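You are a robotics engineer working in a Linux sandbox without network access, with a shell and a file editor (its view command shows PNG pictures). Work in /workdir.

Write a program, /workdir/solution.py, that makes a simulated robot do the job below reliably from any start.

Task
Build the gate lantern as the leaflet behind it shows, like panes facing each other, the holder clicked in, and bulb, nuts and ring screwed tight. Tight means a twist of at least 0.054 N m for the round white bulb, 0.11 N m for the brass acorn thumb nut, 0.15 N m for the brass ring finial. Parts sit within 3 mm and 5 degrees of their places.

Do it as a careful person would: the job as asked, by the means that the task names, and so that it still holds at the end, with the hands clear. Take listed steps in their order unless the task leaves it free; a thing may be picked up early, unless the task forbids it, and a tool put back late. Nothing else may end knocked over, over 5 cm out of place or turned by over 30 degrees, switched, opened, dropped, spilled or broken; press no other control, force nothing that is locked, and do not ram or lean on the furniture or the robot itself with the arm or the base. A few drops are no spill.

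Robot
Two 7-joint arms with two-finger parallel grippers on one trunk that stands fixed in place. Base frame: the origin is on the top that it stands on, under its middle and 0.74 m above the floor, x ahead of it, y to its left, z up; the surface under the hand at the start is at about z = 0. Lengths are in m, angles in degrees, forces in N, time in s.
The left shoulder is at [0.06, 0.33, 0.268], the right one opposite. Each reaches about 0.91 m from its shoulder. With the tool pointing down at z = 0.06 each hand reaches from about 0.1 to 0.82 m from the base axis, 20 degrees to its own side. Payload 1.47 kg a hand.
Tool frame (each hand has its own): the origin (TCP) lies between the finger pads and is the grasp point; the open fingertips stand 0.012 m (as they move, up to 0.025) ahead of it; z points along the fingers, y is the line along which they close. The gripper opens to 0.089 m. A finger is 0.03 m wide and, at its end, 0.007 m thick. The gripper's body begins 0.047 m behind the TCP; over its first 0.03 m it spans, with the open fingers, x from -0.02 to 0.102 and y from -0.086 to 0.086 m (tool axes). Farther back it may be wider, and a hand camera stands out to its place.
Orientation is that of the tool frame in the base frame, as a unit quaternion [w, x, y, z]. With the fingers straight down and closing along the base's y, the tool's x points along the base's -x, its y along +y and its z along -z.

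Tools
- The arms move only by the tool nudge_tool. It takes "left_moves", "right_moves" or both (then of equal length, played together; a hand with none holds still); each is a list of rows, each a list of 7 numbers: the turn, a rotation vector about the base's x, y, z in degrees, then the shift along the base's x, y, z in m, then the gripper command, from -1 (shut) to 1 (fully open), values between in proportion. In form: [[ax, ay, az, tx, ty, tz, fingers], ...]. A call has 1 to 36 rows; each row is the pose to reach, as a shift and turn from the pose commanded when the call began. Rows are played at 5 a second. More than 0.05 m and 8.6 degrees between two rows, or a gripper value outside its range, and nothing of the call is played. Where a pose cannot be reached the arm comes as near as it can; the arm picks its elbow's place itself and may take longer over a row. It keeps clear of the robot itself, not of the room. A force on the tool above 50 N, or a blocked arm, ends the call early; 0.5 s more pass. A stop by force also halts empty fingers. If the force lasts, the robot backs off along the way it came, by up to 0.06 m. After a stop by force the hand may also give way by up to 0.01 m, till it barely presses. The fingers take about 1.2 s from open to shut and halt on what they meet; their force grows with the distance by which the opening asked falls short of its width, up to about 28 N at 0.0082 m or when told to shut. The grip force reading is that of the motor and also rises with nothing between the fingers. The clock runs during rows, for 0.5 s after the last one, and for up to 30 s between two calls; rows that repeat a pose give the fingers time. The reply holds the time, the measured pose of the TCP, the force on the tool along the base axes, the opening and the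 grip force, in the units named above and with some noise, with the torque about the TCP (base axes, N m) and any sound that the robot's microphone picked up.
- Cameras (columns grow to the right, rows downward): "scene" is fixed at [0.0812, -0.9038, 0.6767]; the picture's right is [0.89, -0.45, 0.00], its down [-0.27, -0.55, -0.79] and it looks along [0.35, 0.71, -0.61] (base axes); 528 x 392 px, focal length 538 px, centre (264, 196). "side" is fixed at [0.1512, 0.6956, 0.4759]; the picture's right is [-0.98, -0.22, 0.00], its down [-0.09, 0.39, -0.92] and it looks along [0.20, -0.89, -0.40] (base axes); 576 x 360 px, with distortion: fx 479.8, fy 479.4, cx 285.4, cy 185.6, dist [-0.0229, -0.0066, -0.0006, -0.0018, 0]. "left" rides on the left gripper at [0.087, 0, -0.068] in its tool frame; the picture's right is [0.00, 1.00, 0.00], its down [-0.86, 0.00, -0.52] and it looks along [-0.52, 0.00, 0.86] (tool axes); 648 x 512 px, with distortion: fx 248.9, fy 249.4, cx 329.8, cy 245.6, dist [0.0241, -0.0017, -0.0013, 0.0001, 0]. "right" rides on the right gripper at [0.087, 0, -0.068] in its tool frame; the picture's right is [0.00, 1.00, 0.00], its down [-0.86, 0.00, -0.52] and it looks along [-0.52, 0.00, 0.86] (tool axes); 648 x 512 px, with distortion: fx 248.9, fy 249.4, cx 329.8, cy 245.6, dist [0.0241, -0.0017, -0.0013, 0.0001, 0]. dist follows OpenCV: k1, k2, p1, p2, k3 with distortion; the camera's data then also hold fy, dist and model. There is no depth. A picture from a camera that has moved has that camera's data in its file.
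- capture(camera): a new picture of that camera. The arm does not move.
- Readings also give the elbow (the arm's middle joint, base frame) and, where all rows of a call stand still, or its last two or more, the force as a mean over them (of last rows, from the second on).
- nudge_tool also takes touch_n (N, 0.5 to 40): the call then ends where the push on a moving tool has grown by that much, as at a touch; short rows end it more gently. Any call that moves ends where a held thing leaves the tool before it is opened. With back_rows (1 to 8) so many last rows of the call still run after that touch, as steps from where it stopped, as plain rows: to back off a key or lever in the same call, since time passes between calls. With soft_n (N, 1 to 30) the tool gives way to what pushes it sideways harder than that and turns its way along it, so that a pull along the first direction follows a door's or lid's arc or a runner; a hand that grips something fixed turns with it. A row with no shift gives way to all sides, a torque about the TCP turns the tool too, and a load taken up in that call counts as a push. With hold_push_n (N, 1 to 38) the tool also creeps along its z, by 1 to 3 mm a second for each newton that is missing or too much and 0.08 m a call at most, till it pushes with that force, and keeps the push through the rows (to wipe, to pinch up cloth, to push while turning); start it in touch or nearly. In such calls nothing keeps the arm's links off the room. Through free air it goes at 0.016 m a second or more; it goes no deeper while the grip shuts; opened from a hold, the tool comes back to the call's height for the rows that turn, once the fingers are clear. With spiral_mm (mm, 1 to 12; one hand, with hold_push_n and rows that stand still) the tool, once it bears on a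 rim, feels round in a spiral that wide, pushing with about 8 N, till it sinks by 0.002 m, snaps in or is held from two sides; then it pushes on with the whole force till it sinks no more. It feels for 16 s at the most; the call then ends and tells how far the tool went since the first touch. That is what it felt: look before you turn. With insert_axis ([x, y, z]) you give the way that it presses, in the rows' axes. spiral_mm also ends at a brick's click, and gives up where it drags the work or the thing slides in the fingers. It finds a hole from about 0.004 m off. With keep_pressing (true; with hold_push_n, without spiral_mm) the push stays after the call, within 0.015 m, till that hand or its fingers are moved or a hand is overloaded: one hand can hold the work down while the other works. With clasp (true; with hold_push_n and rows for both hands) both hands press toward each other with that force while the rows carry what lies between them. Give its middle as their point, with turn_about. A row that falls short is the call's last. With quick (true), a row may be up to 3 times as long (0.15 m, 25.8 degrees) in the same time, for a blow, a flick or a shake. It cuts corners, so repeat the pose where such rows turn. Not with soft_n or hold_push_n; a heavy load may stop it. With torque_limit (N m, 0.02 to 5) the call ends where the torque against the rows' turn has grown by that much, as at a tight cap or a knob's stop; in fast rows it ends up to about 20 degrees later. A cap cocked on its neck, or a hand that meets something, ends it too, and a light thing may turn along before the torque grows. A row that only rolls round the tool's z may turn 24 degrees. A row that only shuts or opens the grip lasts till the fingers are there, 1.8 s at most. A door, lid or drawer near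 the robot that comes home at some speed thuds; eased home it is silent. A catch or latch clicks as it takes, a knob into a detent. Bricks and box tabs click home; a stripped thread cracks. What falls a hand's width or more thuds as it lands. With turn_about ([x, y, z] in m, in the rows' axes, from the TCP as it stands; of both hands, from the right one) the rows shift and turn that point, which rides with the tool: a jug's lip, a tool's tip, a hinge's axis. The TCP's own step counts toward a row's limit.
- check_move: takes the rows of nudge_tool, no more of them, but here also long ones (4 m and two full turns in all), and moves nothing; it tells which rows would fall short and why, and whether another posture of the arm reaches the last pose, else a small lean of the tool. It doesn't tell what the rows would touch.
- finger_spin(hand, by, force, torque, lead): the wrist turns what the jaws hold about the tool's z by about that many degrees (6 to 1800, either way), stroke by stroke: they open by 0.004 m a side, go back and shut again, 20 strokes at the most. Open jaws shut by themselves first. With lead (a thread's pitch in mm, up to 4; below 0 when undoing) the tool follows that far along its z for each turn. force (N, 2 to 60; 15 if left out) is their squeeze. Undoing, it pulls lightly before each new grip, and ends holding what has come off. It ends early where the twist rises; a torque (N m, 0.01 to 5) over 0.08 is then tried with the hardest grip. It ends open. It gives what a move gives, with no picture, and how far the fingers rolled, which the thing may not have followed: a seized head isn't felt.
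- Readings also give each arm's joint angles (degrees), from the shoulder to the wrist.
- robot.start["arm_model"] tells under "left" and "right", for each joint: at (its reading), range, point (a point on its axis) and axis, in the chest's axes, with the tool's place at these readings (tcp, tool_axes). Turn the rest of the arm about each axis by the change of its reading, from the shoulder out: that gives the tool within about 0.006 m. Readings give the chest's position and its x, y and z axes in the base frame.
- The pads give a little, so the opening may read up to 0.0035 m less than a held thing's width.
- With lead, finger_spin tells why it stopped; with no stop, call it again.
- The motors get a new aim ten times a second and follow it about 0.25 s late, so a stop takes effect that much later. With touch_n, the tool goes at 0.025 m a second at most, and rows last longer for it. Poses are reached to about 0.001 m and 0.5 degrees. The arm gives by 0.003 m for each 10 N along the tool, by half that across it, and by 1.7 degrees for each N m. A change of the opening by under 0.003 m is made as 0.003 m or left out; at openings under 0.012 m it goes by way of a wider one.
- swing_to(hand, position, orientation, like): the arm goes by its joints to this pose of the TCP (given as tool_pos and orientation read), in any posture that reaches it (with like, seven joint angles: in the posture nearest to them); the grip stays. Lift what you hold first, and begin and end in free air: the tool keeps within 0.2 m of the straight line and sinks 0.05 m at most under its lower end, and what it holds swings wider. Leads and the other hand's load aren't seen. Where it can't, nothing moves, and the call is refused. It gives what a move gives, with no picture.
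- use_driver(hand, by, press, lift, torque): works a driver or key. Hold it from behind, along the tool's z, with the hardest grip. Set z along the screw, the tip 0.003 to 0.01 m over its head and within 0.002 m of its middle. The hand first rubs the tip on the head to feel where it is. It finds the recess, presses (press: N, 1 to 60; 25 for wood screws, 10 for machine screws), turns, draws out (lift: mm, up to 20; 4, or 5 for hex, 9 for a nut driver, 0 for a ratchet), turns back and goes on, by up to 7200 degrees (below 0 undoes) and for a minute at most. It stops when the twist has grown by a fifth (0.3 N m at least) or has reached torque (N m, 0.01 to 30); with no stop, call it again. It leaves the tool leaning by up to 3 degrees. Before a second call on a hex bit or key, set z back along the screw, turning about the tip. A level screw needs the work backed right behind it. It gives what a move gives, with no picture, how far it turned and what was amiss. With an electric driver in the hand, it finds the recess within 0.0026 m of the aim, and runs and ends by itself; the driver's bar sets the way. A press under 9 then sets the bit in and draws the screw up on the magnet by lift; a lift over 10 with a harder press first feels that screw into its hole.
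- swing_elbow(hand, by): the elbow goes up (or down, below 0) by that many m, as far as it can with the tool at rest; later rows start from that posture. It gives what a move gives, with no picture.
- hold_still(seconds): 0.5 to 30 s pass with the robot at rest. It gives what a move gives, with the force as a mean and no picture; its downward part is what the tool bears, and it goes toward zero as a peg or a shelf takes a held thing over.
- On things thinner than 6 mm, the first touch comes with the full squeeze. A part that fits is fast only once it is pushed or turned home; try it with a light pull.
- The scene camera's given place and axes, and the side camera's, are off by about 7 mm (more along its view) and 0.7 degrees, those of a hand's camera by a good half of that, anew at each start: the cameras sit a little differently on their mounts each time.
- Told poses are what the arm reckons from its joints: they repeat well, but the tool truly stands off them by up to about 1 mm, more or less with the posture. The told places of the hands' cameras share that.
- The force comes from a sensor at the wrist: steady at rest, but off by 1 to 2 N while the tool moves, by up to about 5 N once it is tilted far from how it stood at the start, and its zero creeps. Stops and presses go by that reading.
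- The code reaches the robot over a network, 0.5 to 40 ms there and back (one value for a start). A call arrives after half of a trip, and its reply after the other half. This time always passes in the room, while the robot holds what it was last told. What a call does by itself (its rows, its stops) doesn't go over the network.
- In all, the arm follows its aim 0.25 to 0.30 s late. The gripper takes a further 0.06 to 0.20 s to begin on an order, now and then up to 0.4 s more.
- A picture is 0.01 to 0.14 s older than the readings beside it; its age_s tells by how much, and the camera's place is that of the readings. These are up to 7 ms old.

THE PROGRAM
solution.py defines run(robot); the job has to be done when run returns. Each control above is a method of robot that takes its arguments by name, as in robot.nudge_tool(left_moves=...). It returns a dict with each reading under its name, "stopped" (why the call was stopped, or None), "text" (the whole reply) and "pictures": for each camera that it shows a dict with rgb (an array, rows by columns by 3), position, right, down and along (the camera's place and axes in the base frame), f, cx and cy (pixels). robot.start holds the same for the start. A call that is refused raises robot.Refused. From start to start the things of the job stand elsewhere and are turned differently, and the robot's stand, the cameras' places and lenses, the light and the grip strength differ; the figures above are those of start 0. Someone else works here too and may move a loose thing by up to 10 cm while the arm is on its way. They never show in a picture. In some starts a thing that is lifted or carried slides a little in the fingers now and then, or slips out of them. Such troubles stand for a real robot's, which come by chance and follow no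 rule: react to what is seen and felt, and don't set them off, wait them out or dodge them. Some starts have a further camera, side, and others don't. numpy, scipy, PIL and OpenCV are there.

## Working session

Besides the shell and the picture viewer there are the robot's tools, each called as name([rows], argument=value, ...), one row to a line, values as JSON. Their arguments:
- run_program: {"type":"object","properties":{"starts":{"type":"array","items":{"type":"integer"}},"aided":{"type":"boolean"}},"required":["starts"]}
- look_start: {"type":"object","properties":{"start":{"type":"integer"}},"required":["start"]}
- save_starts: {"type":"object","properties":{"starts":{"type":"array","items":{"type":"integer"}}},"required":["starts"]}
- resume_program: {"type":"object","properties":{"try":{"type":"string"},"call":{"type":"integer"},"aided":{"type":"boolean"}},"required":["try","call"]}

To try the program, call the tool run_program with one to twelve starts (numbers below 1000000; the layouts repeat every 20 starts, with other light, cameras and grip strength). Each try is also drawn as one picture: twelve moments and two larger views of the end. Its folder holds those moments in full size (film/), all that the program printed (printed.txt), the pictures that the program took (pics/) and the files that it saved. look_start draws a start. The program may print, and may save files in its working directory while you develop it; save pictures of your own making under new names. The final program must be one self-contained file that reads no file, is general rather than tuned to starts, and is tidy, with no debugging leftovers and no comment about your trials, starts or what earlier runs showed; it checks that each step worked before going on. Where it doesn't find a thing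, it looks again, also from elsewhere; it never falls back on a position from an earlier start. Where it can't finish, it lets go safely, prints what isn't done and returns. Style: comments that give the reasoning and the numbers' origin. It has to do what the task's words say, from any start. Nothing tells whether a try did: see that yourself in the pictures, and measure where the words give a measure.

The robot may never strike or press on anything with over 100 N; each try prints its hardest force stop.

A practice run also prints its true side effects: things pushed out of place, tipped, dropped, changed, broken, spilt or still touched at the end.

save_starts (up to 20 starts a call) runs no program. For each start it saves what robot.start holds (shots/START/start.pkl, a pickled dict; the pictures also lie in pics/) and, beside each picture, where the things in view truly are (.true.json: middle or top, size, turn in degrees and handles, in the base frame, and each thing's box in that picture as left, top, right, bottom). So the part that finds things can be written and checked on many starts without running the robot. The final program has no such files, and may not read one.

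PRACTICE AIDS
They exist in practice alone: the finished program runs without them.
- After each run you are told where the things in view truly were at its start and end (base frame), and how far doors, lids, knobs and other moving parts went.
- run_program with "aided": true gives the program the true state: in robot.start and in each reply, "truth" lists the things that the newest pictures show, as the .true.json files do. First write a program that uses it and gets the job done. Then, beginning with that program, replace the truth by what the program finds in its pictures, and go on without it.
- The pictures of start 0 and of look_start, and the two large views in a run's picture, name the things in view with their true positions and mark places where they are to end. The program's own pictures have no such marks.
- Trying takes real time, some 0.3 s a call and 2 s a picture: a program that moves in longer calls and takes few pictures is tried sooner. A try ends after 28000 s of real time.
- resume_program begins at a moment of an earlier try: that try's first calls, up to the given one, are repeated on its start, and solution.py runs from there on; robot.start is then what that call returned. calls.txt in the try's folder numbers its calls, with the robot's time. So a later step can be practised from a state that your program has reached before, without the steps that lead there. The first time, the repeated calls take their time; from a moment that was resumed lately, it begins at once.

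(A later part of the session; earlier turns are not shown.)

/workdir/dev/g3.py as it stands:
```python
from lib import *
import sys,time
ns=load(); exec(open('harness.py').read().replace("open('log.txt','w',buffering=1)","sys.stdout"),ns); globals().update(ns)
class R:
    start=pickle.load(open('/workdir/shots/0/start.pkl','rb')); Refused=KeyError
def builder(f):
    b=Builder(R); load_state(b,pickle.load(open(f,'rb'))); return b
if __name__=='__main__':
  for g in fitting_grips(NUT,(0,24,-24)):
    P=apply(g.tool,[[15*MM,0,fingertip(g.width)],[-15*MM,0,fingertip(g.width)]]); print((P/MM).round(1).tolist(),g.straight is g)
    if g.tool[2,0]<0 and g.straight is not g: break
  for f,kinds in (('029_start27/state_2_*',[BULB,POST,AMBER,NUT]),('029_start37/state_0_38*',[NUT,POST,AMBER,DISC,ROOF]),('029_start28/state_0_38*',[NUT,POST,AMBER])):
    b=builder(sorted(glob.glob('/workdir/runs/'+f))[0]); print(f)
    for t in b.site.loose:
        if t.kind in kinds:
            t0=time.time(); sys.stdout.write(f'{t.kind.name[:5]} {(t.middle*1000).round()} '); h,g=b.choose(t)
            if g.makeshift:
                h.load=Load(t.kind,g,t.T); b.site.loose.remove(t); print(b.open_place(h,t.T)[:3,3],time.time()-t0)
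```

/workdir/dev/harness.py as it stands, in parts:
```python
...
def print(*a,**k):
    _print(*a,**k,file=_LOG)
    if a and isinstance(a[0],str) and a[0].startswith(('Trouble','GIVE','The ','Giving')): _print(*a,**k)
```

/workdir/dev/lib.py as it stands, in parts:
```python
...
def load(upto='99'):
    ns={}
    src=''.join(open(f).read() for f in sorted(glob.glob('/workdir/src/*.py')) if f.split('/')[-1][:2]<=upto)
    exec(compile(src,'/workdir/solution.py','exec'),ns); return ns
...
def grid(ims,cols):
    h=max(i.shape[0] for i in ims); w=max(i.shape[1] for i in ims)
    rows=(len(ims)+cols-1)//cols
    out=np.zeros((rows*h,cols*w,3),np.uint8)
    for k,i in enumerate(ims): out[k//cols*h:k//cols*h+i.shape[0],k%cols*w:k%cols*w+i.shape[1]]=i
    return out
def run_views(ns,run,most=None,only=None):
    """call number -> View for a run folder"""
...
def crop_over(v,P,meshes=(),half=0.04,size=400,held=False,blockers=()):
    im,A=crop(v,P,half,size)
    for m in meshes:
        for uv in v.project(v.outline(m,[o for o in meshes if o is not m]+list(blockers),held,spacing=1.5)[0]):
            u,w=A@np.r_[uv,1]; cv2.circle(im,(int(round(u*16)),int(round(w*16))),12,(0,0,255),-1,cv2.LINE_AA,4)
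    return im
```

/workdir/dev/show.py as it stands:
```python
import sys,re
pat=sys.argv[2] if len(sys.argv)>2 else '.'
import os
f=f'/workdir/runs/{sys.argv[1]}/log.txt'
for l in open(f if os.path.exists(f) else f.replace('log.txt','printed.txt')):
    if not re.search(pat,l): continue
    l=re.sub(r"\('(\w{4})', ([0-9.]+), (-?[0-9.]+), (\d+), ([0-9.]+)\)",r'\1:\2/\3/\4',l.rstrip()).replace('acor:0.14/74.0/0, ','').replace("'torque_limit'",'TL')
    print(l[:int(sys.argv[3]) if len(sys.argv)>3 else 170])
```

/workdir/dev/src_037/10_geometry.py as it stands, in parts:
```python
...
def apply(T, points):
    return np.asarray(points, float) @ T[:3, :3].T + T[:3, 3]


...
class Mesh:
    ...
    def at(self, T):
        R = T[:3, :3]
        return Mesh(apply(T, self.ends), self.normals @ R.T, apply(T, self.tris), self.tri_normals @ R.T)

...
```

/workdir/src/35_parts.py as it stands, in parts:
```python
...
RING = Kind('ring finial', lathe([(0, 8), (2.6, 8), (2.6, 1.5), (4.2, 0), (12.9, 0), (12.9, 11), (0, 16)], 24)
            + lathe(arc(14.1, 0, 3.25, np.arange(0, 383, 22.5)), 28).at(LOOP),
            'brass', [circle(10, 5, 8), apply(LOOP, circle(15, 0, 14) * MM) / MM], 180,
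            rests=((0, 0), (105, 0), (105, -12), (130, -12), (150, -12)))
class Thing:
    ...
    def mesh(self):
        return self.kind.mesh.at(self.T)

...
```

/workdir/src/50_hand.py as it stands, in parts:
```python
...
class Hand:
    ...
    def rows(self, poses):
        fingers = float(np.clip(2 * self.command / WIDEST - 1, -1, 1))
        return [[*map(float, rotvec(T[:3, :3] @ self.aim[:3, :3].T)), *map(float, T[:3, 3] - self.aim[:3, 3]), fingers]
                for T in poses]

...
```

```bash
cd /workdir && python dev/show.py 042_start71 "." 230 | grep -B22 -A3 "^Trouble: the base" | cut -c1-230; python dev/show.py 042_start71 "lantern|STATE" 100 | cut -c1-80 | awk 'NR%2' | head -40 | tr '\n' ';'; echo; python dev/show.py 042_start86 "." 260 | grep -B8 -A1 "^Trouble: the fin" | cut -c1-260;  python dev/show.py 042_start92 "." 200 | grep -B12 -A1 "^Trouble: the post" | cut -c1-200
```

```text
  stroke 288 16 {TL: 0.07} 0.5 [-0.9  2.1 -0.1] [ 0.11  0.01 -0.01] False
   [473] t=968.8 nudge r 15  p=[299.9, -101.3, 161.4] F=[0.2, -0.3, -0.2] Mz=-0.03 w=25.8/0.0 j=[78, -26, -34, 150, -18, 54, -130] ez=0.55
   [474] t=970.2 nudge r 1  p=[299.9, -100.9, 161.5] F=[-0.1, 1.6, -0.2] Mz=-0.02 w=16.7/27.1 j=[78, -26, -34, 150, -18, 54, -130] ez=0.55
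   [475] t=973.4 nudge r 11 {TL: 0.07} p=[298.1, -101.1, 161.1] F=[-2.6, -1.7, 1.6] Mz=-0.02 w=16.7/27.1 j=[48, -22, -4, 150, -2, 52, 34] ez=0.56
  stroke 176 16 {TL: 0.07} 0.7 [-2.6 -1.7  1.6] [ 0.05  0.07 -0.02] False
   [476] t=977.6 nudge r 18 {TL: 0.07} p=[299.2, -100.2, 160.7] F=[-0.6, 1.8, -0.3] Mz=-0.02 w=16.7/26.2 j=[30, -23, 14, 150, 7, 52, 135] ez=0.56
  stroke 108 6 {TL: 0.07} 0.3 [-0.6  1.8 -0.3] [ 0.17  0.07 -0.02] False
   [477] t=981.6 nudge r 15  p=[299.3, -101.0, 160.9] F=[0.3, -0.5, -0.1] Mz=-0.04 w=25.5/0.1 j=[78, -26, -34, 150, -18, 54, -130] ez=0.55
   [478] t=983.0 nudge r 1  p=[299.2, -101.1, 160.8] F=[0.2, -0.9, -0.1] Mz=-0.04 w=16.7/27.0 j=[78, -26, -34, 150, -18, 54, -130] ez=0.55
   [479] t=987.5 nudge r 36 {TL: 0.07} p=[298.9, -101.5, 160.6] F=[-0.1, -0.2, 0.0] Mz=-0.07 w=16.7/27.3 j=[62, -23, -18, 150, -9, 52, -51] ez=0.56 stopped in row 16: the torque grew by the amount asked; the commanded pose is now 
  stroke 85 6 {TL: 0.07} 0.2 [-0.1 -0.2  0. ] [ 0.06  0.04 -0.07] True
  seated with -88 left
   [480] t=988.6 nudge r 3  p=[298.9, -101.5, 160.6] F=[0.3, -0.2, 0.0] Mz=-0.07 w=16.7/26.9 j=[62, -23, -18, 150, -9, 52, -51] ez=0.56
   [481] t=992.6 nudge r 20 {TL: 0.132} p=[298.8, -101.2, 160.6] F=[-0.4, -0.3, -0.3] Mz=-0.12 w=16.7/26.7 j=[57, -23, -13, 150, -6, 52, -27] ez=0.56 stopped in row 10: the torque grew by the amount asked; the commanded pose is no
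  stroke 26 3 {TL: 0.132} 0.2 [-0.4 -0.3 -0.3] [ 0.04 -0.01 -0.12] True
   [482] t=997.2 nudge r 20  p=[299.3, -101.3, 160.3] F=[-0.9, -2.8, 0.6] Mz=0.04 w=16.7/26.8 j=[37, -22, 7, 150, 3, 52, 85] ez=0.56
  stroke 120 6 {} -0.1 [-0.9 -2.8  0.6] [ 0.01 -0.05  0.04] False
   [483] t=998.4 nudge r 1  p=[300.3, -101.0, 160.1] F=[-0.3, -0.4, 0.2] Mz=-0.03 w=28.9/0.0 j=[37, -22, 7, 150, 3, 52, 85] ez=0.56
   [484] t=999.5 nudge r 3  p=[300.0, -101.1, 190.4] F=[0.0, -0.5, -0.3] Mz=-0.04 w=28.9/0.1 j=[37, -25, 7, 147, 3, 58, 85] ez=0.56
   [485] t=1000.7 nudge r 1  p=[300.0, -101.1, 190.3] F=[-0.2, -0.6, -0.3] Mz=-0.04 w=50.0/0.1 j=[37, -25, 7, 147, 3, 58, 85] ez=0.56
   [486] capture right
  lantern [343.61 -54.39  12.2 ] [-0.01  0.   -0.42] 0.28
Trouble: the base is not where it was.
   [487] t=1002.1 nudge r 1  p=[299.9, -101.1, 190.3] F=[-0.1, -0.3, -0.3] Mz=-0.04 w=58.1/0.2 j=[37, -25, 7, 147, 3, 58, 85] ez=0.56
   [488] t=1003.5 nudge r 4  p=[300.1, -101.2, 220.8] F=[-0.2, -0.4, -0.1] Mz=-0.03 w=58.1/0.1 j=[36, -27, 6, 144, 3, 63, 85] ez=0.55
   [489] t=1004.2 nudge r 1  p=[299.2, -101.0, 250.0] F=[0.0, -0.3, -0.1] Mz=-0.04 w=58.1/0.0 j=[36, -28, 7, 140, 3, 68, 85] ez=0.55
STATE 0_42 at call 42;  lantern [349.61 -55.25  11.74] [ 0.02 -0.12 -0.08] 0.64;STATE 1_103 at call 103;  lantern [349.73 -55.2   11.82] [ 0.01 -0.08  0.04] 0.67;  lantern [350.12 -55.34  11.79] [0.06 0.04 0.06] 0.7;  lantern [350.04 -55.17  11.65] [0.06 0.02 0.06] 0.67;  lantern [348.96 -52.22  12.  ] [ 0.03 -0.   -0.27] 0.85;STATE 4_201 at call 201;  lantern [350.18 -52.22  11.95] [ 0.04  0.01 -0.32] 0.64;  lantern [349.6  -51.9   11.96] [ 0.02  0.   -0.54] 0.61;STATE 6_233 at call 233;  lantern [348.99 -53.09  11.86] [ 0.05 -0.01 -0.53] 0.67;  lantern [348.26 -52.82  11.49] [ 0.01  0.03 -0.51] 0.62;STATE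 8_266 at call 266;  lantern [349.39 -52.84  12.33] [ 0.04 -0.   -0.5 ] 0.56;  lantern [349.48 -51.51  11.83] [ 0.03 -0.02 -0.4 ] 0.66;  lantern [349.46 -51.87  11.63] [ 0.04  0.02 -0.38] 0.61;  lantern [349.43 -52.9   12.32] [ 0.01  0.01 -0.41] 0.63;STATE 11_318 at call 318;  lantern [349.78 -55.24  11.85] [ 0.01 -0.03 -0.16] 0.53;STATE 12_339 at call 339;  lantern [349.99 -55.41  11.68] [ 0.02  0.05 -0.1 ] 0.68;STATE 13_387 at call 387;  lantern [348.94 -56.14  12.09] [-0.01  0.01 -0.17] 0.73;STATE 14_434 at call 434;  lantern [347.04 -56.19  12.08] [ 0.01  0.03 -0.65] 0.62;STATE 14_521 at call 521;STATE 15_537 at call 537;  lantern [341.  -52.1  12.3] [0.02 0.01 5.34] 0.56;STATE 16_585 at call 585;  lantern [340.57 -52.87  12.15] [ 0.02 -0.02  5.77] 0.68;  lantern [340.39 -52.8   12.3 ] [-0.   -0.01  5.91] 0.62;STATE 18_635 at call 635;  lantern [339.78 -50.84  12.28] [ 0.04 -0.    5.68] 0.71;The lantern is built.;
  grip left 4.6 3.0 0.02 makeshift -57 12 [-23.2  -3.4  52. ] [ 0. -0. -1.] [0.27 0.38 0.89]
   [104] t=196.6 nudge l 10  p=[389.4, -55.1, 188.9] F=[-0.3, 0.0, 0.2] Mz=0.01 w=60.5/0.0 j=[-15, 25, 73, 112, -27, 63, 15] ez=0.53
   [105] t=199.2 nudge l 10  p=[423.2, -12.4, 87.2] F=[-1.0, -0.2, -0.1] Mz=0.01 w=60.5/0.0 j=[-19, 41, 70, 117, -47, 57, -25] ez=0.48
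   [106] capture left
  seen [-3.1  2.4 -0. ] [-0.   0.   4.5] 0.51
  grip left 6.0 3.0 0.01 makeshift -47 12 [-15.3  -3.4  50. ] [ 0. -0. -1.] [0.26 0.46 0.85]
   [107] t=201.4 nudge l 4  p=[422.4, -12.4, 86.6] F=[-0.2, 0.1, -0.2] Mz=0.01 w=54.2/0.1 j=[-18, 38, 68, 118, -45, 55, -16] ez=0.48
   [108] t=203.6 nudge l 8 {'touch_n': 4.0} p=[422.8, -13.4, 56.2] F=[-0.4, -0.3, 0.1] Mz=0.01 w=54.2/0.2 j=[-15, 41, 63, 118, -48, 52, -14] ez=0.47 stopped in row 8: TOUCH
Trouble: the fingers did not get round the bulb.
   [109] t=204.5 nudge l 1  p=[422.2, -11.8, 56.0] F=[-0.2, -0.2, 0.0] Mz=0.01 w=62.3/0.0 j=[-15, 41, 63, 119, -48, 52, -14] ez=0.47
  lantern [ 301.15 -104.83   11.93] [ 0.01  0.   -0.21] 0.53
   [177] t=340.1 nudge l 1  p=[254.0, -150.5, 249.9] F=[-0.3, 0.1, -0.6] Mz=0.02 w=18.0/27.8 j=[-74, -10, 139, 104, 8, 68, -28] ez=0.55
   [178] t=344.1 nudge l 17 {'touch_n': 3} p=[254.1, -150.6, 229.7] F=[-0.2, 0.1, -0.4] Mz=0.02 w=18.0/27.9 j=[-74, -11, 139, 106, 9, 65, -29] ez=0.55
  peck [0.1 0.1] short 101.6 entry 110.0
   [179] t=350.3 nudge l 29 {'touch_n': 6} p=[254.0, -151.5, 128.5] F=[-0.1, -0.7, 1.0] Mz=0.02 w=18.0/28.2 j=[-76, -20, 141, 114, 17, 51, -34] ez=0.53 stopped in row 29: TOUCH
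  short 0.4 [-0.1 -0.7  1. ] [-0.05 -0.12  0.02] [-0.1 -0.9  0.4]
   [180] t=351.5 nudge l 1  p=[254.0, -150.7, 128.6] F=[-0.3, 0.0, 0.2] Mz=0.01 w=30.4/0.0 j=[-76, -19, 141, 114, 17, 51, -34] ez=0.53
   [181] t=352.6 nudge l 3  p=[253.5, -150.6, 158.6] F=[0.0, 0.1, -0.3] Mz=0.01 w=30.4/0.1 j=[-74, -16, 139, 113, 14, 55, -33] ez=0.54
   [182] t=354.0 nudge l 1  p=[253.6, -150.6, 158.6] F=[0.1, 0.3, -0.3] Mz=0.01 w=50.4/0.0 j=[-74, -16, 139, 113, 14, 55, -33] ez=0.54
   [183] capture left
  lantern [ 300.92 -105.28   11.57] [ 0.03 -0.03 -0.13] 0.53
  CONFIRM post [-0.2  0.   4.1] 1.0 0.42
Trouble: the post is not seen in its place.
   [184] t=355.3 nudge l 1  p=[253.6, -150.6, 158.5] F=[0.1, 0.3, -0.1] Mz=0.01 w=58.3/0.2 j=[-74, -16, 139, 113, 14, 55, -33] ez=0.54
```

```bash
cd /workdir && python dev/show.py 042_start71 "." 230 | sed -n '/STATE 14_434/,/\[472\]/p' | cut -c1-200; python - <<'EOF'
import pickle
s=pickle.load(open('/workdir/shots/0/start.pkl','rb')); print(s['arm_model']['right']['range'])
EOF
```

```text
STATE 14_434 at call 434
== SEAT 14 nut
  grip right 6.0 2.5 0.12  -27 12 [ 0.8  0.  29.3] [-0.14 -0.   -0.99] [ 0.99  0.   -0.14]
   [435] t=876.8 nudge r 7  p=[291.0, -212.0, 202.1] F=[0.0, -0.5, -0.4] Mz=-0.04 w=49.6/0.1 j=[31, -37, -6, 152, 0, 70, 21] ez=0.53
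   [436] t=878.8 nudge r 6  p=[251.5, -234.4, 68.1] F=[0.1, -0.6, 0.0] Mz=-0.04 w=49.6/0.1 j=[28, -30, -6, 172, 1, 44, 23] ez=0.55
   [437] capture right
  seen [-1.3 -0.2 -0. ] [-0.  0. -0.] 0.52
  grip right 6.0 2.5 0.12  -27 12 [ 0.8  0.  29.3] [-0.14 -0.   -0.99] [ 0.99  0.   -0.14]
   [438] t=880.6 nudge r 3  p=[249.9, -233.8, 65.8] F=[0.1, -0.4, -0.1] Mz=-0.04 w=28.9/0.0 j=[29, -29, -6, 173, 1, 44, 23] ez=0.55
   [439] t=882.1 nudge r 5 {'touch_n': 4.0} p=[247.6, -234.4, 43.5] F=[-0.3, 0.1, -0.5] Mz=-0.03 w=28.9/0.2 j=[29, -24, -6, 174, 2, 37, 22] ez=0.56
   [440] t=883.3 nudge r 1  p=[247.5, -234.5, 43.4] F=[-0.1, -0.3, -0.4] Mz=-0.05 w=16.7/26.7 j=[29, -24, -6, 174, 2, 37, 22] ez=0.56
   [441] t=884.7 nudge r 4  p=[247.2, -234.6, 73.3] F=[-0.1, -0.6, -0.5] Mz=-0.04 w=16.7/27.7 j=[30, -32, -7, 173, 0, 46, 24] ez=0.54
  place score -1005.6
   [442] t=887.5 nudge r 11  p=[262.0, -197.9, 203.8] F=[-0.2, -0.4, -0.3] Mz=-0.04 w=16.7/26.9 j=[44, -45, -12, 157, -6, 71, -13] ez=0.51
   [443] t=890.2 nudge r 11  p=[286.2, -141.9, 204.3] F=[0.0, -0.4, -0.5] Mz=-0.02 w=16.7/27.1 j=[66, -40, -23, 153, -18, 63, -75] ez=0.52
   [444] t=892.8 nudge r 10  p=[302.2, -101.2, 183.3] F=[0.3, -0.5, -0.1] Mz=-0.02 w=16.7/27.2 j=[80, -34, -32, 153, -29, 54, -121] ez=0.53
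   [445] capture right
  load [-0.12 -0.13 -0.07] [ 0.03  0.02 -0.  ] [0.64 0.64] 0 0
  lantern [347.07 -56.32  12.24] [ 0.01  0.02 -0.62] 0.62
   [446] t=893.8 nudge r 1  p=[298.1, -101.1, 183.7] F=[0.4, -0.5, -0.6] Mz=-0.02 w=16.7/27.0 j=[80, -35, -32, 153, -29, 55, -122] ez=0.53
Trouble-SLIDE nut [ 4.7  0.5 -1.4] tilt 0 foot z 0.152
   [447] capture right
  load [ 0.04 -0.21 -0.05] [ 0.02 -0.08  0.  ] [0.62 0.62] 0 0
  lantern [347.04 -56.19  12.08] [ 0.01  0.03 -0.65] 0.62
   [448] t=894.8 nudge r 1  p=[298.2, -101.1, 182.4] F=[0.1, -0.5, -0.7] Mz=-0.02 w=16.7/27.3 j=[81, -34, -32, 152, -28, 55, -122] ez=0.54
   [449] t=897.9 nudge r 13 {'touch_n': 3} p=[298.5, -101.2, 169.9] F=[0.5, -0.9, 0.2] Mz=-0.03 w=16.7/26.5 j=[81, -33, -34, 154, -29, 53, -121] ez=0.54 stopped in row 13: TOUCH
  peck [-0.7 -0. ] short 7.7 entry 9.0
   [450] t=899.6 nudge r 5  p=[295.0, -104.9, 162.3] F=[-4.8, -6.3, -6.4] Mz=-0.01 w=16.7/26.6 j=[74, -26, -25, 151, -23, 55, -85] ez=0.55
  stroke 40 8 {} 0.1 [-4.8 -6.3 -6.4] [ 0.02  0.07 -0.01] False
   [451] t=901.2 nudge r 5  p=[295.4, -104.4, 161.9] F=[-4.5, -5.2, -5.6] Mz=-0.02 w=16.7/27.4 j=[70, -21, -21, 147, -16, 59, -50] ez=0.56
  stroke 40 8 {} -0.2 [-4.5 -5.2 -5.6] [ 0.01  0.04 -0.02] False
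   [452] t=902.7 nudge r 5  p=[296.3, -104.3, 162.0] F=[-5.0, -7.1, -2.6] Mz=-0.01 w=16.7/26.9 j=[64, -17, -18, 144, -9, 61, -17] ez=0.56
  stroke 40 8 {} -0.2 [-5.  -7.1 -2.6] [ 0.02  0.11 -0.01] False
   [453] t=904.3 nudge r 5  p=[296.9, -104.7, 161.9] F=[-4.8, -8.7, -0.3] Mz=-0.03 w=16.7/27.5 j=[57, -17, -14, 144, -2, 61, 16] ez=0.56
  stroke 40 8 {} -0.3 [-4.8 -8.7 -0.3] [-0.03  0.13 -0.03] False
   [454] t=907.3 nudge r 9  p=[298.7, -101.7, 164.4] F=[0.0, -0.5, -0.3] Mz=-0.03 w=25.8/0.1 j=[85, -29, -40, 149, -22, 56, -126] ez=0.54
   [455] t=908.7 nudge r 1  p=[299.4, -104.9, 164.1] F=[1.7, -9.4, 1.2] Mz=-0.01 w=16.7/27.0 j=[85, -29, -40, 149, -22, 56, -126] ez=0.54
   [456] t=913.7 nudge r 18 {TL: 0.07} p=[295.4, -103.5, 162.2] F=[-8.2, -3.6, 0.8] Mz=-0.01 w=16.7/27.2 j=[34, -23, 10, 150, 5, 53, 140] ez=0.56
  stroke 288 16 {TL: 0.07} 1.8 [-8.2 -3.6  0.8] [ 0.    0.08 -0.01] False
   [457] t=918.0 nudge r 15  p=[298.6, -101.3, 164.4] F=[-0.5, -0.5, 0.4] Mz=-0.02 w=25.5/0.1 j=[84, -29, -38, 150, -22, 56, -127] ez=0.54
   [458] t=919.2 nudge r 1  p=[298.7, -103.2, 163.8] F=[0.9, -5.9, 1.1] Mz=0.01 w=16.7/27.3 j=[84, -29, -38, 150, -22, 56, -127] ez=0.55
   [459] t=924.3 nudge r 18 {TL: 0.07} p=[295.6, -102.5, 162.0] F=[-5.9, -0.8, 0.0] Mz=-0.03 w=16.7/26.8 j=[33, -23, 11, 151, 5, 52, 139] ez=0.56
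  stroke 288 16 {TL: 0.07} 1.6 [-5.9 -0.8  0. ] [ 0.04  0.21 -0.03] False
   [460] t=928.5 nudge r 15  p=[298.8, -102.0, 163.5] F=[0.3, -0.7, -0.3] Mz=-0.03 w=25.8/0.0 j=[83, -28, -38, 150, -21, 55, -128] ez=0.55
   [461] t=929.9 nudge r 1  p=[299.2, -102.9, 163.4] F=[0.6, -3.6, 0.2] Mz=-0.03 w=16.7/26.5 j=[82, -28, -38, 150, -21, 55, -128] ez=0.55
   [462] t=931.9 nudge r 18 {TL: 0.07} p=[298.0, -106.1, 163.1] F=[0.0, -0.4, -0.2] Mz=-0.01 w=16.7/26.4 j=[71, -25, -26, 150, -14, 55, -80] ez=0.55 stopped in row 4: the torque grew by the amount ask
  stroke 54 16 {TL: 0.07} 2.7 [ 0.  -0.4 -0.2] [ 0.08 -0.07 -0.01] True
   [463] t=935.3 nudge r 14 {TL: 0.07} p=[298.8, -100.2, 161.8] F=[-13.4, -4.6, 4.4] Mz=-0.02 w=16.7/26.3 j=[33, -22, 11, 150, 5, 52, 129] ez=0.56
  stroke 224 16 {TL: 0.07} 1.4 [-13.4  -4.6   4.4] [-0.06  0.26 -0.02] False
   [464] t=939.2 nudge r 14  p=[300.1, -101.7, 162.7] F=[0.0, -0.3, -0.2] Mz=-0.04 w=25.8/0.0 j=[80, -27, -35, 150, -19, 54, -129] ez=0.55
   [465] t=940.6 nudge r 1  p=[299.7, -101.1, 162.9] F=[-0.4, 2.0, -0.2] Mz=-0.02 w=16.7/26.8 j=[80, -27, -35, 150, -19, 54, -129] ez=0.55
   [466] t=945.6 nudge r 18 {TL: 0.07} p=[299.1, -100.1, 162.3] F=[-1.0, 2.4, -0.2] Mz=-0.03 w=16.7/26.9 j=[30, -23, 14, 150, 7, 52, 139] ez=0.56
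  stroke 288 16 {TL: 0.07} 1.9 [-1.   2.4 -0.2] [ 0.11 -0.03 -0.03] False
   [467] t=949.6 nudge r 15  p=[299.2, -100.9, 162.0] F=[0.4, -0.3, 0.2] Mz=-0.03 w=25.5/0.1 j=[80, -27, -35, 150, -18, 54, -129] ez=0.55
   [468] t=950.8 nudge r 1  p=[299.4, -100.9, 162.1] F=[0.5, -0.2, 0.0] Mz=-0.02 w=16.7/26.9 j=[79, -27, -34, 150, -18, 54, -129] ez=0.55
   [469] t=954.9 nudge r 18 {TL: 0.07} p=[299.1, -100.6, 161.7] F=[-1.3, 1.9, -0.4] Mz=0.0 w=16.7/27.1 j=[30, -23, 14, 150, 7, 52, 138] ez=0.56
  stroke 288 16 {TL: 0.07} 1.3 [-1.3  1.9 -0.4] [0.14 0.03 0.  ] False
   [470] t=958.9 nudge r 15  p=[299.0, -101.0, 161.6] F=[0.3, -0.5, 0.0] Mz=-0.04 w=25.8/0.0 j=[79, -27, -35, 150, -18, 54, -129] ez=0.55
   [471] t=960.1 nudge r 1  p=[299.2, -101.0, 161.7] F=[0.7, -0.2, 0.0] Mz=-0.02 w=16.7/27.1 j=[79, -27, -34, 150, -18, 54, -129] ez=0.55
   [472] t=965.0 nudge r 18 {TL: 0.07} p=[299.2, -100.8, 160.9] F=[-0.9, 2.1, -0.1] Mz=-0.01 w=16.7/26.9 j=[29, -23, 14, 150, 7, 52, 138] ez=0.56
[[-175.0, 175.0], [-116.0, 118.0], [-175.0, 175.0], [-3.0, 181.0], [-175.0, 175.0], [-95.0, 178.0], [-175.0, 175.0]]
```

```bash
cd /workdir && cat > dev/s2.py <<'EOF'
import re,glob,sys,numpy as np
for f in sorted(glob.glob('/workdir/'+sys.argv[2]+'/log.txt')):
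    seat=None; rows=[]
    for l in open(f):
        m=re.match(r'== SEAT (\d+) (.*)',l)
        if m: seat=m[2]; rows.append([m[1],seat,[],[],'']) 
        if not rows: continue
        if l.startswith('  grip'): rows[-1][4]=re.findall(r'\[([^\]]*)\]',l)[1].split()[2]
        m=re.match(r'  peck \[(.*)\] short (\S+)',l)
        if m: rows[-1][2].append(m[2])
        m=re.match(r'  stroke (-?\d+) (\S+) (\{.*\}) (\S+) \[(.*?)\]',l)
        if m: F=np.array(m[5].split(),float); rows[-1][3].append((m[1],m[4],np.hypot(*F[:2]),F[2]))
    for r in rows:
        if sys.argv[1] in r[1] and r[3]: print(f.split('/')[-2][-2:],r[0],r[4],'peck',','.join(r[2]),'|',' '.join(f'{s[1]}({s[2]:.0f},{s[3]:.0f})' for s in r[3][:6]),'maxF',round(max(s[2] for s in r[3])))
EOF
python dev/s2.py nut 'runs/042_*'; python dev/s2.py ring 'runs/042_*'; python dev/s2.py bulb 'runs/042_*'
```

```text
62 12 -0.99 peck 5.3 | 4.0(2,2) 3.9(6,6) 4.0(3,0) 3.3(3,1) 2.9(3,0) 1.8(3,0) maxF 6
62 13 -0.91 peck 6.3 | 5.4(5,4) 5.4(9,8) 4.0(5,-0) 3.4(2,-1) 3.4(3,1) 2.5(3,0) maxF 9
62 14 -0.91 peck 4.4 | 4.8(3,3) 4.9(4,1) 4.6(4,1) 3.7(5,0) 3.5(5,2) 2.5(5,1) maxF 5
68 12 -0.96 peck 4.9 | 4.9(1,3) 4.2(2,0) 3.7(2,1) 3.5(4,0) 2.9(3,0) 2.0(0,0) maxF 4
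68 13 -1. peck 5.0 | 4.8(4,4) 4.3(1,3) 3.9(1,0) 3.4(1,0) 3.0(1,-0) 1.6(1,0) maxF 4
68 14 -1. peck 5.0 | 5.0(1,2) 4.3(4,2) 3.6(0,0) 2.9(1,0) 2.1(1,0) 1.5(1,0) maxF 4
68 15 -0.96 peck 4.2 | 4.0(3,2) 4.2(1,-0) 3.4(1,-0) 3.0(1,0) 2.0(1,0) 1.5(1,-0) maxF 3
69 12 -1. peck 5.2 | 4.2(3,1) 4.1(4,3) 3.5(2,2) 3.8(3,1) 3.1(4,1) 2.2(3,0) maxF 4
69 13 -0.99 peck 5.9 | 5.7(2,3) 5.7(3,5) 3.9(1,0) 3.5(1,-0) 2.5(1,0) 2.7(2,0) maxF 4
69 14 -0.99 peck 5.1 | 5.1(2,3) 4.5(1,0) 4.0(1,0) 2.8(1,0) 2.1(1,-0) 2.1(1,-0) maxF 2
69 15 -0.99 peck 6.3 | 4.1(4,2) 4.0(7,6) 4.3(4,1) 3.7(1,-0) 2.9(1,0) 2.7(4,2) maxF 7
71 12 -0.99 peck 5.3 | 5.5(5,-0) 5.2(6,1) 4.6(3,0) 3.7(3,-0) 3.7(3,0) 3.2(4,0) maxF 6
71 13 -1. peck 4.8 | 4.7(3,1) 4.3(4,2) 3.8(6,2) 3.1(4,1) 2.6(5,1) 1.5(5,-0) maxF 6
71 14 -0.99 peck 7.7 | 0.1(8,-6) -0.2(7,-6) -0.2(9,-3) -0.3(10,-0) 1.8(9,1) 1.6(6,0) maxF 14
71 14 -1. peck  | -0.2(1,0) 0.6(1,0) -0.1(1,0) maxF 1
71 15 -0.99 peck 5.4 | 4.2(2,2) 4.3(2,3) 4.3(3,-0) 3.4(4,-0) 2.4(3,-0) 2.0(3,-0) maxF 4
75 12 -0.91 peck 4.6 | 4.4(2,2) 4.0(4,0) 3.5(4,0) 2.9(1,0) 2.6(2,0) 1.4(1,0) maxF 6
75 13 -1. peck 4.8 | 4.7(2,2) 3.9(3,2) 3.5(0,0) 3.2(1,0) 2.8(1,0) 2.1(1,0) maxF 3
75 14 -0.96 peck 6.1 | 5.0(3,0) 4.4(3,2) 4.4(1,0) 3.4(1,0) 2.8(3,0) 2.3(1,0) maxF 4
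75 15 -0.99 peck 7.5 | 5.6(3,1) 4.9(5,0) 4.6(4,3) 3.6(3,0) 3.0(3,1) 2.8(1,0) maxF 5
77 12 -0.91 peck 6.8 | 6.1(1,0) 4.9(1,1) 4.6(1,4) 4.5(1,0) 3.3(1,1) 3.5(0,1) maxF 4
77 13 -0.91 peck 7.4 | 5.0(4,-1) 4.8(4,2) 4.5(4,4) 3.2(2,0) 3.0(1,0) 2.8(1,0) maxF 4
77 14 -0.91 peck 5.0 | 5.0(3,3) 4.3(1,0) 3.0(1,0) 3.0(0,0) 2.0(0,0) 1.5(1,-0) maxF 4
77 15 -0.99 peck 8.1,5.6 | 5.4(0,3) 5.4(2,6) 4.0(1,0) 2.9(2,1) 2.6(2,1) 2.7(1,1) maxF 4
83 12 -0.99 peck 10.7,8.9,10.6,9.5,10.6,10.1,10.5,6.5 | 6.2(2,2) 6.3(4,1) 6.2(7,3) 3.7(3,1) 3.7(3,-0) 2.7(3,-0) maxF 7
83 13 -0.99 peck 7.0 | 6.3(0,-0) 4.6(4,1) 4.7(4,3) 3.6(5,-0) 3.2(4,1) 2.4(4,0) maxF 5
83 14 -0.99 peck 4.7 | 4.7(1,3) 4.1(4,-0) 3.8(0,-0) 3.2(0,-0) 2.5(0,0) 1.7(0,0) maxF 4
83 15 -0.99 peck 6.8 | 5.6(0,-1) 5.2(1,-0) 4.8(3,5) 4.3(3,-0) 3.7(3,-0) 3.3(3,0) maxF 4
86 12 -0.99 peck 5.0 | 4.0(4,1) 4.1(3,1) 3.4(3,1) 3.1(5,1) 2.0(1,-0) 1.6(4,1) maxF 5
86 13 -0.99 peck 4.9 | 4.9(4,3) 4.4(3,0) 3.4(2,-0) 2.9(1,-0) 2.0(1,-0) 1.6(1,-1) maxF 4
86 14 -0.99 peck 5.1 | 4.9(1,2) 3.6(1,-0) 3.6(1,0) 2.8(4,1) 2.2(3,1) 2.0(2,1) maxF 4
86 15 -0.99 peck 4.7 | 4.6(2,2) 3.8(1,-0) 3.3(3,0) 2.4(1,-0) 1.9(1,-1) 1.6(4,-0) maxF 4
92 12 -0.99 peck 4.7 | 4.6(2,2) 4.5(0,-0) 3.8(1,-0) 3.3(0,-0) 2.4(1,1) 2.0(0,-0) maxF 4
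92 13 -0.91 peck 4.8 | 5.2(3,3) 4.7(1,-0) 4.4(0,-0) 3.5(1,-0) 3.0(1,-0) 2.1(0,0) maxF 3
92 14 -0.91 peck 5.4 | 4.7(5,4) 4.5(7,8) 3.4(3,-0) 2.9(2,-0) 2.9(3,0) 1.8(2,-0) maxF 7
92 15 -0.96 peck 4.4 | 4.6(3,3) 4.8(3,-0) 3.8(0,-1) 2.9(1,-1) 2.6(1,0) 1.8(0,-0) maxF 3
68 18 -1. peck 7.8,8.2,7.6,7.4,8.1,7.1,7.0,7.1,6.9 | 6.8(0,3) 6.5(0,5) 6.2(2,6) 6.2(5,7) 3.5(2,1) 3.5(1,0) maxF 5
69 18 -1. peck 5.0 | 4.6(1,2) 3.9(1,1) 4.0(3,1) 3.4(2,1) 2.9(2,-0) 2.8(2,1) maxF 3
71 18 -1. peck 4.9 | 4.8(2,5) 3.5(1,4) 3.5(2,0) 3.6(2,0) 2.6(1,1) 2.3(2,0) maxF 2
75 18 -1. peck 8.0,8.2,8.3,8.3,8.7,8.1,8.1,8.2,8.1,8.1,8.2,7.8,8.6,7.5,8.5,8.0,7.7,7.7,8.4,8.4,7.4,7.7,8.0,7.7,8.0,7.8,7.7,8.6,7.8,8.7,7.7,7.7,8.7,7.4,8.3,8.2,8.1,7.4,7.0,6.8 | 7.0(3,2) 6.9(5,3) 7.0(6,5) 6.1(0,6) 4.3(5,0) 4.0(3,0) maxF 6
77 18 -1. peck 4.2 | 3.7(1,2) 2.8(1,1) 4.4(2,0) 3.9(1,0) 2.6(1,0) 2.5(1,0) maxF 2
83 18 -1. peck 4.4 | 4.3(2,3) 3.3(2,0) 3.8(1,0) 3.3(1,0) 3.2(1,0) 2.1(2,0) maxF 3
86 18 -1. peck 4.6 | 4.6(1,2) 3.1(3,2) 4.2(4,-0) 3.4(3,-0) 3.6(3,-1) 2.9(3,-0) maxF 4
92 18 -1. peck 4.8 | 4.2(3,2) 3.5(1,1) 4.2(1,0) 3.9(2,-0) 3.7(1,-0) 3.0(3,0) maxF 3
62 2 -1. peck 8.6 | 8.2(0,3) 8.0(1,5) 6.2(2,4) 4.2(0,-0) 2.1(1,0) 0.5(1,0) maxF 2
68 2 -1. peck 9.0 | 8.7(1,3) 8.1(2,5) 6.4(4,6) 3.7(0,0) 1.5(1,0) 0.3(2,0) maxF 4
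69 2 -1. peck 9.0 | 8.6(2,3) 8.2(1,5) 6.3(1,4) 4.1(3,1) 1.5(2,1) 1.1(2,0) maxF 3
70 2 -1. peck 8.8 | 8.5(0,3) 8.1(2,5) 6.5(0,4) 4.2(2,2) 2.1(0,3) 0.9(2,0) maxF 2
71 2 -1. peck 11.4,11.0,11.5,12.6,13.1,8.3 | 7.2(2,1) 5.1(4,-0) 3.7(3,-0) 1.7(2,-0) 0.6(3,0) -0.5(0,-0) maxF 4
75 2 -1. peck 9.6 | 9.2(1,3) 8.7(2,6) 6.9(2,6) 3.9(0,0) 1.6(2,0) 1.3(1,0) maxF 2
77 2 -1. peck 8.9 | 8.5(1,3) 7.9(2,4) 5.7(1,4) 3.4(2,0) 1.5(0,0) 0.8(1,0) maxF 2
83 2 -1. peck 9.0 | 8.6(2,3) 8.1(1,5) 6.3(1,4) 3.5(1,0) 1.8(1,0) 1.0(1,0) maxF 2
86 2 -1. peck 8.8 | 8.5(2,2) 8.2(1,4) 6.6(0,4) 4.0(0,-0) 1.6(0,-0) 1.2(0,1) maxF 2
92 2 -1. peck 9.9 | 9.7(1,2) 9.5(1,5) 9.1(1,6) 7.6(3,7) 4.7(0,-0) 2.3(0,-0) maxF 3
```

```bash
cd /workdir && python dev/show.py 042_start75 "^  [a-zA-Z]|STATE|capture" 120 | sed -n '/STATE 16_/,$p' | grep -v stroke | cut -c1-100 | paste - - | cut -c1-200;  python dev/show.py 042_start75 "." 220 | sed -n '/STATE 18_/,$p' | grep -A14 -m1 peck | cut -c1-170
```

```text
STATE 16_563 at call 563	  grip right 6.0 3.0 0.16  -9 12 [ 0.   0.  63.8] [ 0. -0. -1.] [0.97 0.26 0.  ]
   [565] capture right	  seen [ 0.  -0.1  0. ] [ 0.   0.  -0.4] 0.62
  grip right 6.0 3.0 0.16  -9 12 [ 0.   0.  63.8] [ 0. -0. -1.] [0.97 0.26 0.  ]	  place score 6.0
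   [571] capture right	  load [-0.1  -0.17  0.3 ] [ 0.    0.25 -0.02] [0.68 0.68] 0 0
  lantern [300.13  -4.8   11.62] [ 0.02 -0.06 -0.87] 0.67	  peck [-0.   0.3] short 4.3 entry 6.7
  peck [ 0.8 -0.4] short 4.7 entry 6.7	  peck [-1.  -0.1] short -0.0 entry 6.7
  short -0.0 [-0.7 -0.3  0.8] [ 0.06 -0.04  0.01] [ 0.2  0.3 -0. ]	   [584] capture right
  lantern [300.56  -4.11  11.75] [ 0.03 -0.05 -0.89] 0.68	  CONFIRM roof [ 1.  -0.3  1.2] 0.5 0.68
STATE 17_584 at call 584	  grip right 6.0 3.0 0.56  -9 12 [ 0.   0.  18.9] [ 0.  0. -1.] [1. 0. 0.]
   [587] capture right	  seen [-0.8  0.3  0. ] [-0.  0.  0.] 0.53
  grip right 6.0 3.0 0.55  -9 12 [ 0.   0.  18.9] [ 0.  0. -1.] [1. 0. 0.]	  place score 6.0
   [594] capture right	  load [-1.24 -0.12 -0.29] [ 0.02 -0.62 -0.  ] [0.64 0.62] 0 -1
  lantern [299.96  -4.12  12.37] [-0.01 -0.04 -0.82] 0.7	  peck [-0.   0.1] short 14.4 entry 17.0
  peck [ 1.1 -0.1] short 15.8 entry 17.0	  peck [-0.4  0.4] short 9.0 entry 17.0
  short -0.5 [-0.6  0.1  0.8] [-0.04 -0.07 -0.01] [ 0.1  0.5 -0.5]	   [607] capture right
  lantern [300.25  -4.18  12.12] [-0.01 -0.03 -0.77] 0.7	  CONFIRM rain disc [ 1.  -0.3  0.1] 0.0 0.78
STATE 18_607 at call 607	  grip right 6.0 3.0 0.09  81 12 [-17.3   0.3  -7.3] [ 0. -0. -1.] [ 0.24 -0.   -0.97]
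   [610] capture right	  seen [1.6 0.5 0.9] [ 2.2 -4.9 -1.6] 0.54
  grip right 6.0 3.0 0.08  81 12 [-17.1   1.9  -7.7] [ 0. -0. -1.] [ 0.26 -0.03 -0.96]	   [618] capture right
  load [-0.05 -0.04  0.04] [0.01 0.28 0.3 ] [0.6 0.6] 0 0	   [620] capture left
  offered [ 0.9 -1.2 -0.8] [-0.2  1.3 -0.2] [0.47324078]	  grip left 6.0 3.0 0.0  0 12 [ 0.   0.  45.7] [ 0.  0. -1.] [-0. -1.  0.]
   [634] capture left	  seen [1.5 0.7 0. ] [-0.   0.  -1.6] 0.56
  grip left 6.0 3.0 0.0  -2 12 [ 0.   0.  45.7] [-0. -0. -1.] [-0. -1.  0.]	  place score -1523.6
   [641] capture left	  load [ 0.23 -0.17 -3.92] [-0.01 -0.07 -0.03] [0.37 0.54] 0 -4
  lantern [300.87  -4.61  12.21] [ 0.03 -0.   -0.74] 0.66	  peck [0.4 0. ] short 8.0 entry 7.5
  peck [-0.4 -0.6] short 8.2 entry 7.5	  peck [-0.9  0.5] short 8.3 entry 7.5
  peck [ 1.3 -0.2] short 8.3 entry 7.5	  peck [-2.2 -0.4] short 8.7 entry 7.5
  peck [0.3 0.5] short 8.1 entry 7.5	  peck [2.  0.8] short 8.1 entry 7.5
  peck [ 0.3 -0.8] short 8.2 entry 7.5	  peck [-1.1  0.5] short 8.1 entry 7.5
  peck [ 1.9 -0.5] short 8.1 entry 7.5	  peck [-0.8 -1.2] short 8.2 entry 7.5
  peck [0.2 0.8] short 7.8 entry 7.5	  peck [-2.6  1.9] short 8.6 entry 7.5
  peck [ 1.  -1.5] short 7.5 entry 7.5	  peck [-2.9 -0.3] short 8.5 entry 7.5
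  peck [0.5 1.2] short 8.0 entry 7.5	  peck [ 2.6 -0.1] short 7.7 entry 7.5
  peck [0.2 1.3] short 7.7 entry 7.5	  peck [-2.1  1.8] short 8.4 entry 7.5
  peck [-1.9 -1.4] short 8.4 entry 7.5	  place score -1552.2
   [704] capture left	  load [-0.01 -0.05 -0.08] [-0.22  0.3  -0.04] [0.48 0.49] 0 -1
  lantern [300.94  -4.85  12.32] [ 0.03  0.   -0.8 ] 0.67	  peck [0.7 0.2] short 7.4 entry 7.5
  peck [-0.5 -0.5] short 7.7 entry 7.5	  peck [-0.6  0.6] short 8.0 entry 7.5
  peck [0.2 0.1] short 7.7 entry 7.5	  peck [-1.1 -0.2] short 8.0 entry 7.5
  peck [1.3 0.2] short 7.8 entry 7.5	  peck [ 0.7 -1.5] short 7.7 entry 7.5
  peck [-2.   0.4] short 8.6 entry 7.5	  peck [ 1.6 -0.7] short 7.8 entry 7.5
  peck [0.8 2. ] short 8.7 entry 7.5	  peck [-0.6 -0.6] short 7.7 entry 7.5
  peck [ 1.6 -0.6] short 7.7 entry 7.5	  peck [-2.8 -1. ] short 8.7 entry 7.5
  peck [2.4 0.3] short 7.4 entry 7.5	  peck [-0.6  2.2] short 8.3 entry 7.5
  peck [-1.8 -2.1] short 8.2 entry 7.5	  peck [-2.   0.4] short 8.1 entry 7.5
  peck [1.6 0.6] short 7.4 entry 7.5	  peck [2.8 0.3] short 7.0 entry 7.5
  peck [ 0.4 -0.9] short 6.8 entry 7.5	  seated with -4 left
   [807] capture left	  lantern [301.02  -5.12  12.29] [-0.05  0.01 -0.91] 0.64
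  CONFIRM ring finial [ 0.8 -0.7 -0.8] 0.2 0.61	
  peck [0.4 0. ] short 8.0 entry 7.5
   [644] t=1310.8 nudge l 4  p=[300.6, -4.0, 242.0] F=[0.8, -0.9, -0.2] Mz=0.02 w=7.2/27.4 j=[-28, -40, 67, 124, 38, 77, 120] ez=0.50
   [645] t=1311.8 nudge l 2  p=[300.4, -6.0, 241.6] F=[0.9, -0.7, -0.3] Mz=0.01 w=7.2/27.5 j=[-27, -38, 67, 124, 36, 76, 114] ez=0.51
   [646] t=1313.3 nudge l 7 {'touch_n': 3} p=[300.8, -5.2, 239.2] F=[1.1, 0.8, 0.3] Mz=0.02 w=7.2/28.2 j=[-27, -38, 68, 124, 36, 76, 114] ez=0.51 stopped in row 5: TOUCH
  peck [-0.4 -0.6] short 8.2 entry 7.5
   [647] t=1314.6 nudge l 4  p=[300.5, -5.5, 242.3] F=[0.8, -0.7, -0.2] Mz=0.0 w=6.8/27.8 j=[-28, -40, 67, 124, 37, 77, 121] ez=0.51
   [648] t=1315.6 nudge l 2  p=[301.9, -6.3, 243.0] F=[0.7, -0.8, -0.2] Mz=0.01 w=6.8/27.9 j=[-27, -38, 67, 124, 35, 76, 114] ez=0.51
   [649] t=1317.2 nudge l 8 {'touch_n': 3} p=[301.9, -5.7, 239.3] F=[0.5, 1.2, 1.4] Mz=0.02 w=6.8/28.0 j=[-27, -38, 68, 124, 36, 76, 114] ez=0.51 stopped in row 5: TOUCH
  peck [-0.9  0.5] short 8.3 entry 7.5
   [650] t=1318.5 nudge l 4  p=[301.7, -6.2, 242.6] F=[0.8, -0.8, -0.1] Mz=0.01 w=6.8/28.5 j=[-28, -39, 68, 124, 37, 77, 121] ez=0.51
   [651] t=1319.5 nudge l 2  p=[301.3, -3.7, 242.1] F=[0.8, -0.7, -0.1] Mz=0.03 w=6.8/28.0 j=[-26, -38, 66, 125, 36, 76, 114] ez=0.51
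   [652] t=1321.2 nudge l 8 {'touch_n': 3} p=[301.2, -3.5, 239.3] F=[0.6, -0.6, 1.1] Mz=0.01 w=6.8/28.1 j=[-26, -38, 67, 125, 36, 75, 114] ez=0.51 stopped in row 6: TOUCH
  peck [ 1.3 -0.2] short 8.3 entry 7.5
   [653] t=1322.6 nudge l 4  p=[301.4, -3.5, 242.1] F=[1.0, -0.7, -0.2] Mz=0.01 w=6.8/27.5 j=[-27, -40, 67, 125, 37, 76, 121] ez=0.51
   [654] t=1323.6 nudge l 2  p=[300.7, -7.3, 242.6] F=[1.0, -0.7, 0.2] Mz=0.01 w=6.8/27.6 j=[-26, -37, 67, 124, 35, 76, 114] ez=0.51
```

```bash
cd /workdir && python dev/show.py 042_start68 "^  [a-zA-Z]|STATE|capture" 120 | sed -n '/STATE 18_/,$p' | grep -v stroke | cut -c1-100 | paste - - | cut -c1-200; cd dev; cat > n2.py <<'EOF'
from g3 import *
ims=[]
for run,ns_ in (('042_start75',(634,641,704)),):
    V=run_views(ns,run,only=set(ns_))
    for n,v in V.items():
        if v.load:
            T=v.tool@v.load[1]; P=apply(T,RING.middle)
            ims+=[crop_over(v,P,[],half=0.035,size=400),crop_over(v,P,[RING.mesh.at(T)],half=0.035,size=400,held=True)]
        else:
            P=apply(v.tool,[0,0,0.06]); ims+=[crop_over(v,P,[],half=0.05,size=400)]
cv2.imwrite('/workdir/v/n2.png',grid(ims,5))
EOF
PYTHONPATH=.:$PYTHONPATH python n2.py
```

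```text
STATE 18_492 at call 492	  grip right 6.0 3.0 0.0  30 12 [-17.2   1.6  -4.3] [-0. -0. -1.] [-0.24  0.02  0.97]
   [495] capture right	  seen [ 0.8 -1.7  1.1] [ 6.2  5.6 -0.4] 0.62
  grip right 6.0 3.0 0.0  32 12 [-16.7   4.2  -7.6] [-0. -0. -1.] [-0.25  0.06  0.97]	   [502] capture right
  load [-0.24 -0.1   0.42] [ 0.03 -0.5  -0.6 ] [0.68 0.71] 0 1	   [504] capture left
  offered [ 1.2  0.2 -0.1] [ 1.6 -0.6 -0.3] [0.47188432]	  grip left 6.0 3.0 0.0  0 12 [ 0.   0.  45.7] [ 0.  0. -1.] [-0. -1.  0.]
   [519] capture left	  seen [0.3 0.7 0. ] [-0.   0.   0.2] 0.45
  grip left 6.0 3.0 0.0  0 12 [ 0.   0.  45.7] [-0. -0. -1.] [-0. -1.  0.]	  place score -193.4
   [526] capture left	  load [ 0.21  0.02 -2.94] [ 0.04  0.88 -0.12] [0.38 0.56] 0 -3
  lantern [300.13  44.34  12.2 ] [0.   0.   0.02] 0.63	  peck [ 0.5 -0.4] short 7.8 entry 7.5
  peck [-0.8  0.4] short 8.2 entry 7.5	  peck [1.  0.5] short 7.6 entry 7.5
  peck [-0.3 -0.5] short 7.4 entry 7.5	  peck [-3.  -0.2] short 8.1 entry 7.5
  peck [ 2.  -0.5] short 7.1 entry 7.5	  peck [-0.3 -0.2] short 7.0 entry 7.5
  peck [-1.4 -0.2] short 7.1 entry 7.5	  peck [-0.9  0.6] short 6.9 entry 7.5
  seated with -9 left	   [596] capture left
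  lantern [300.46  44.12  12.11] [-0.04 -0.01 -0.17] 0.6	  CONFIRM ring finial [-0.2 -0.7 -0.3] 0.4 0.63
```

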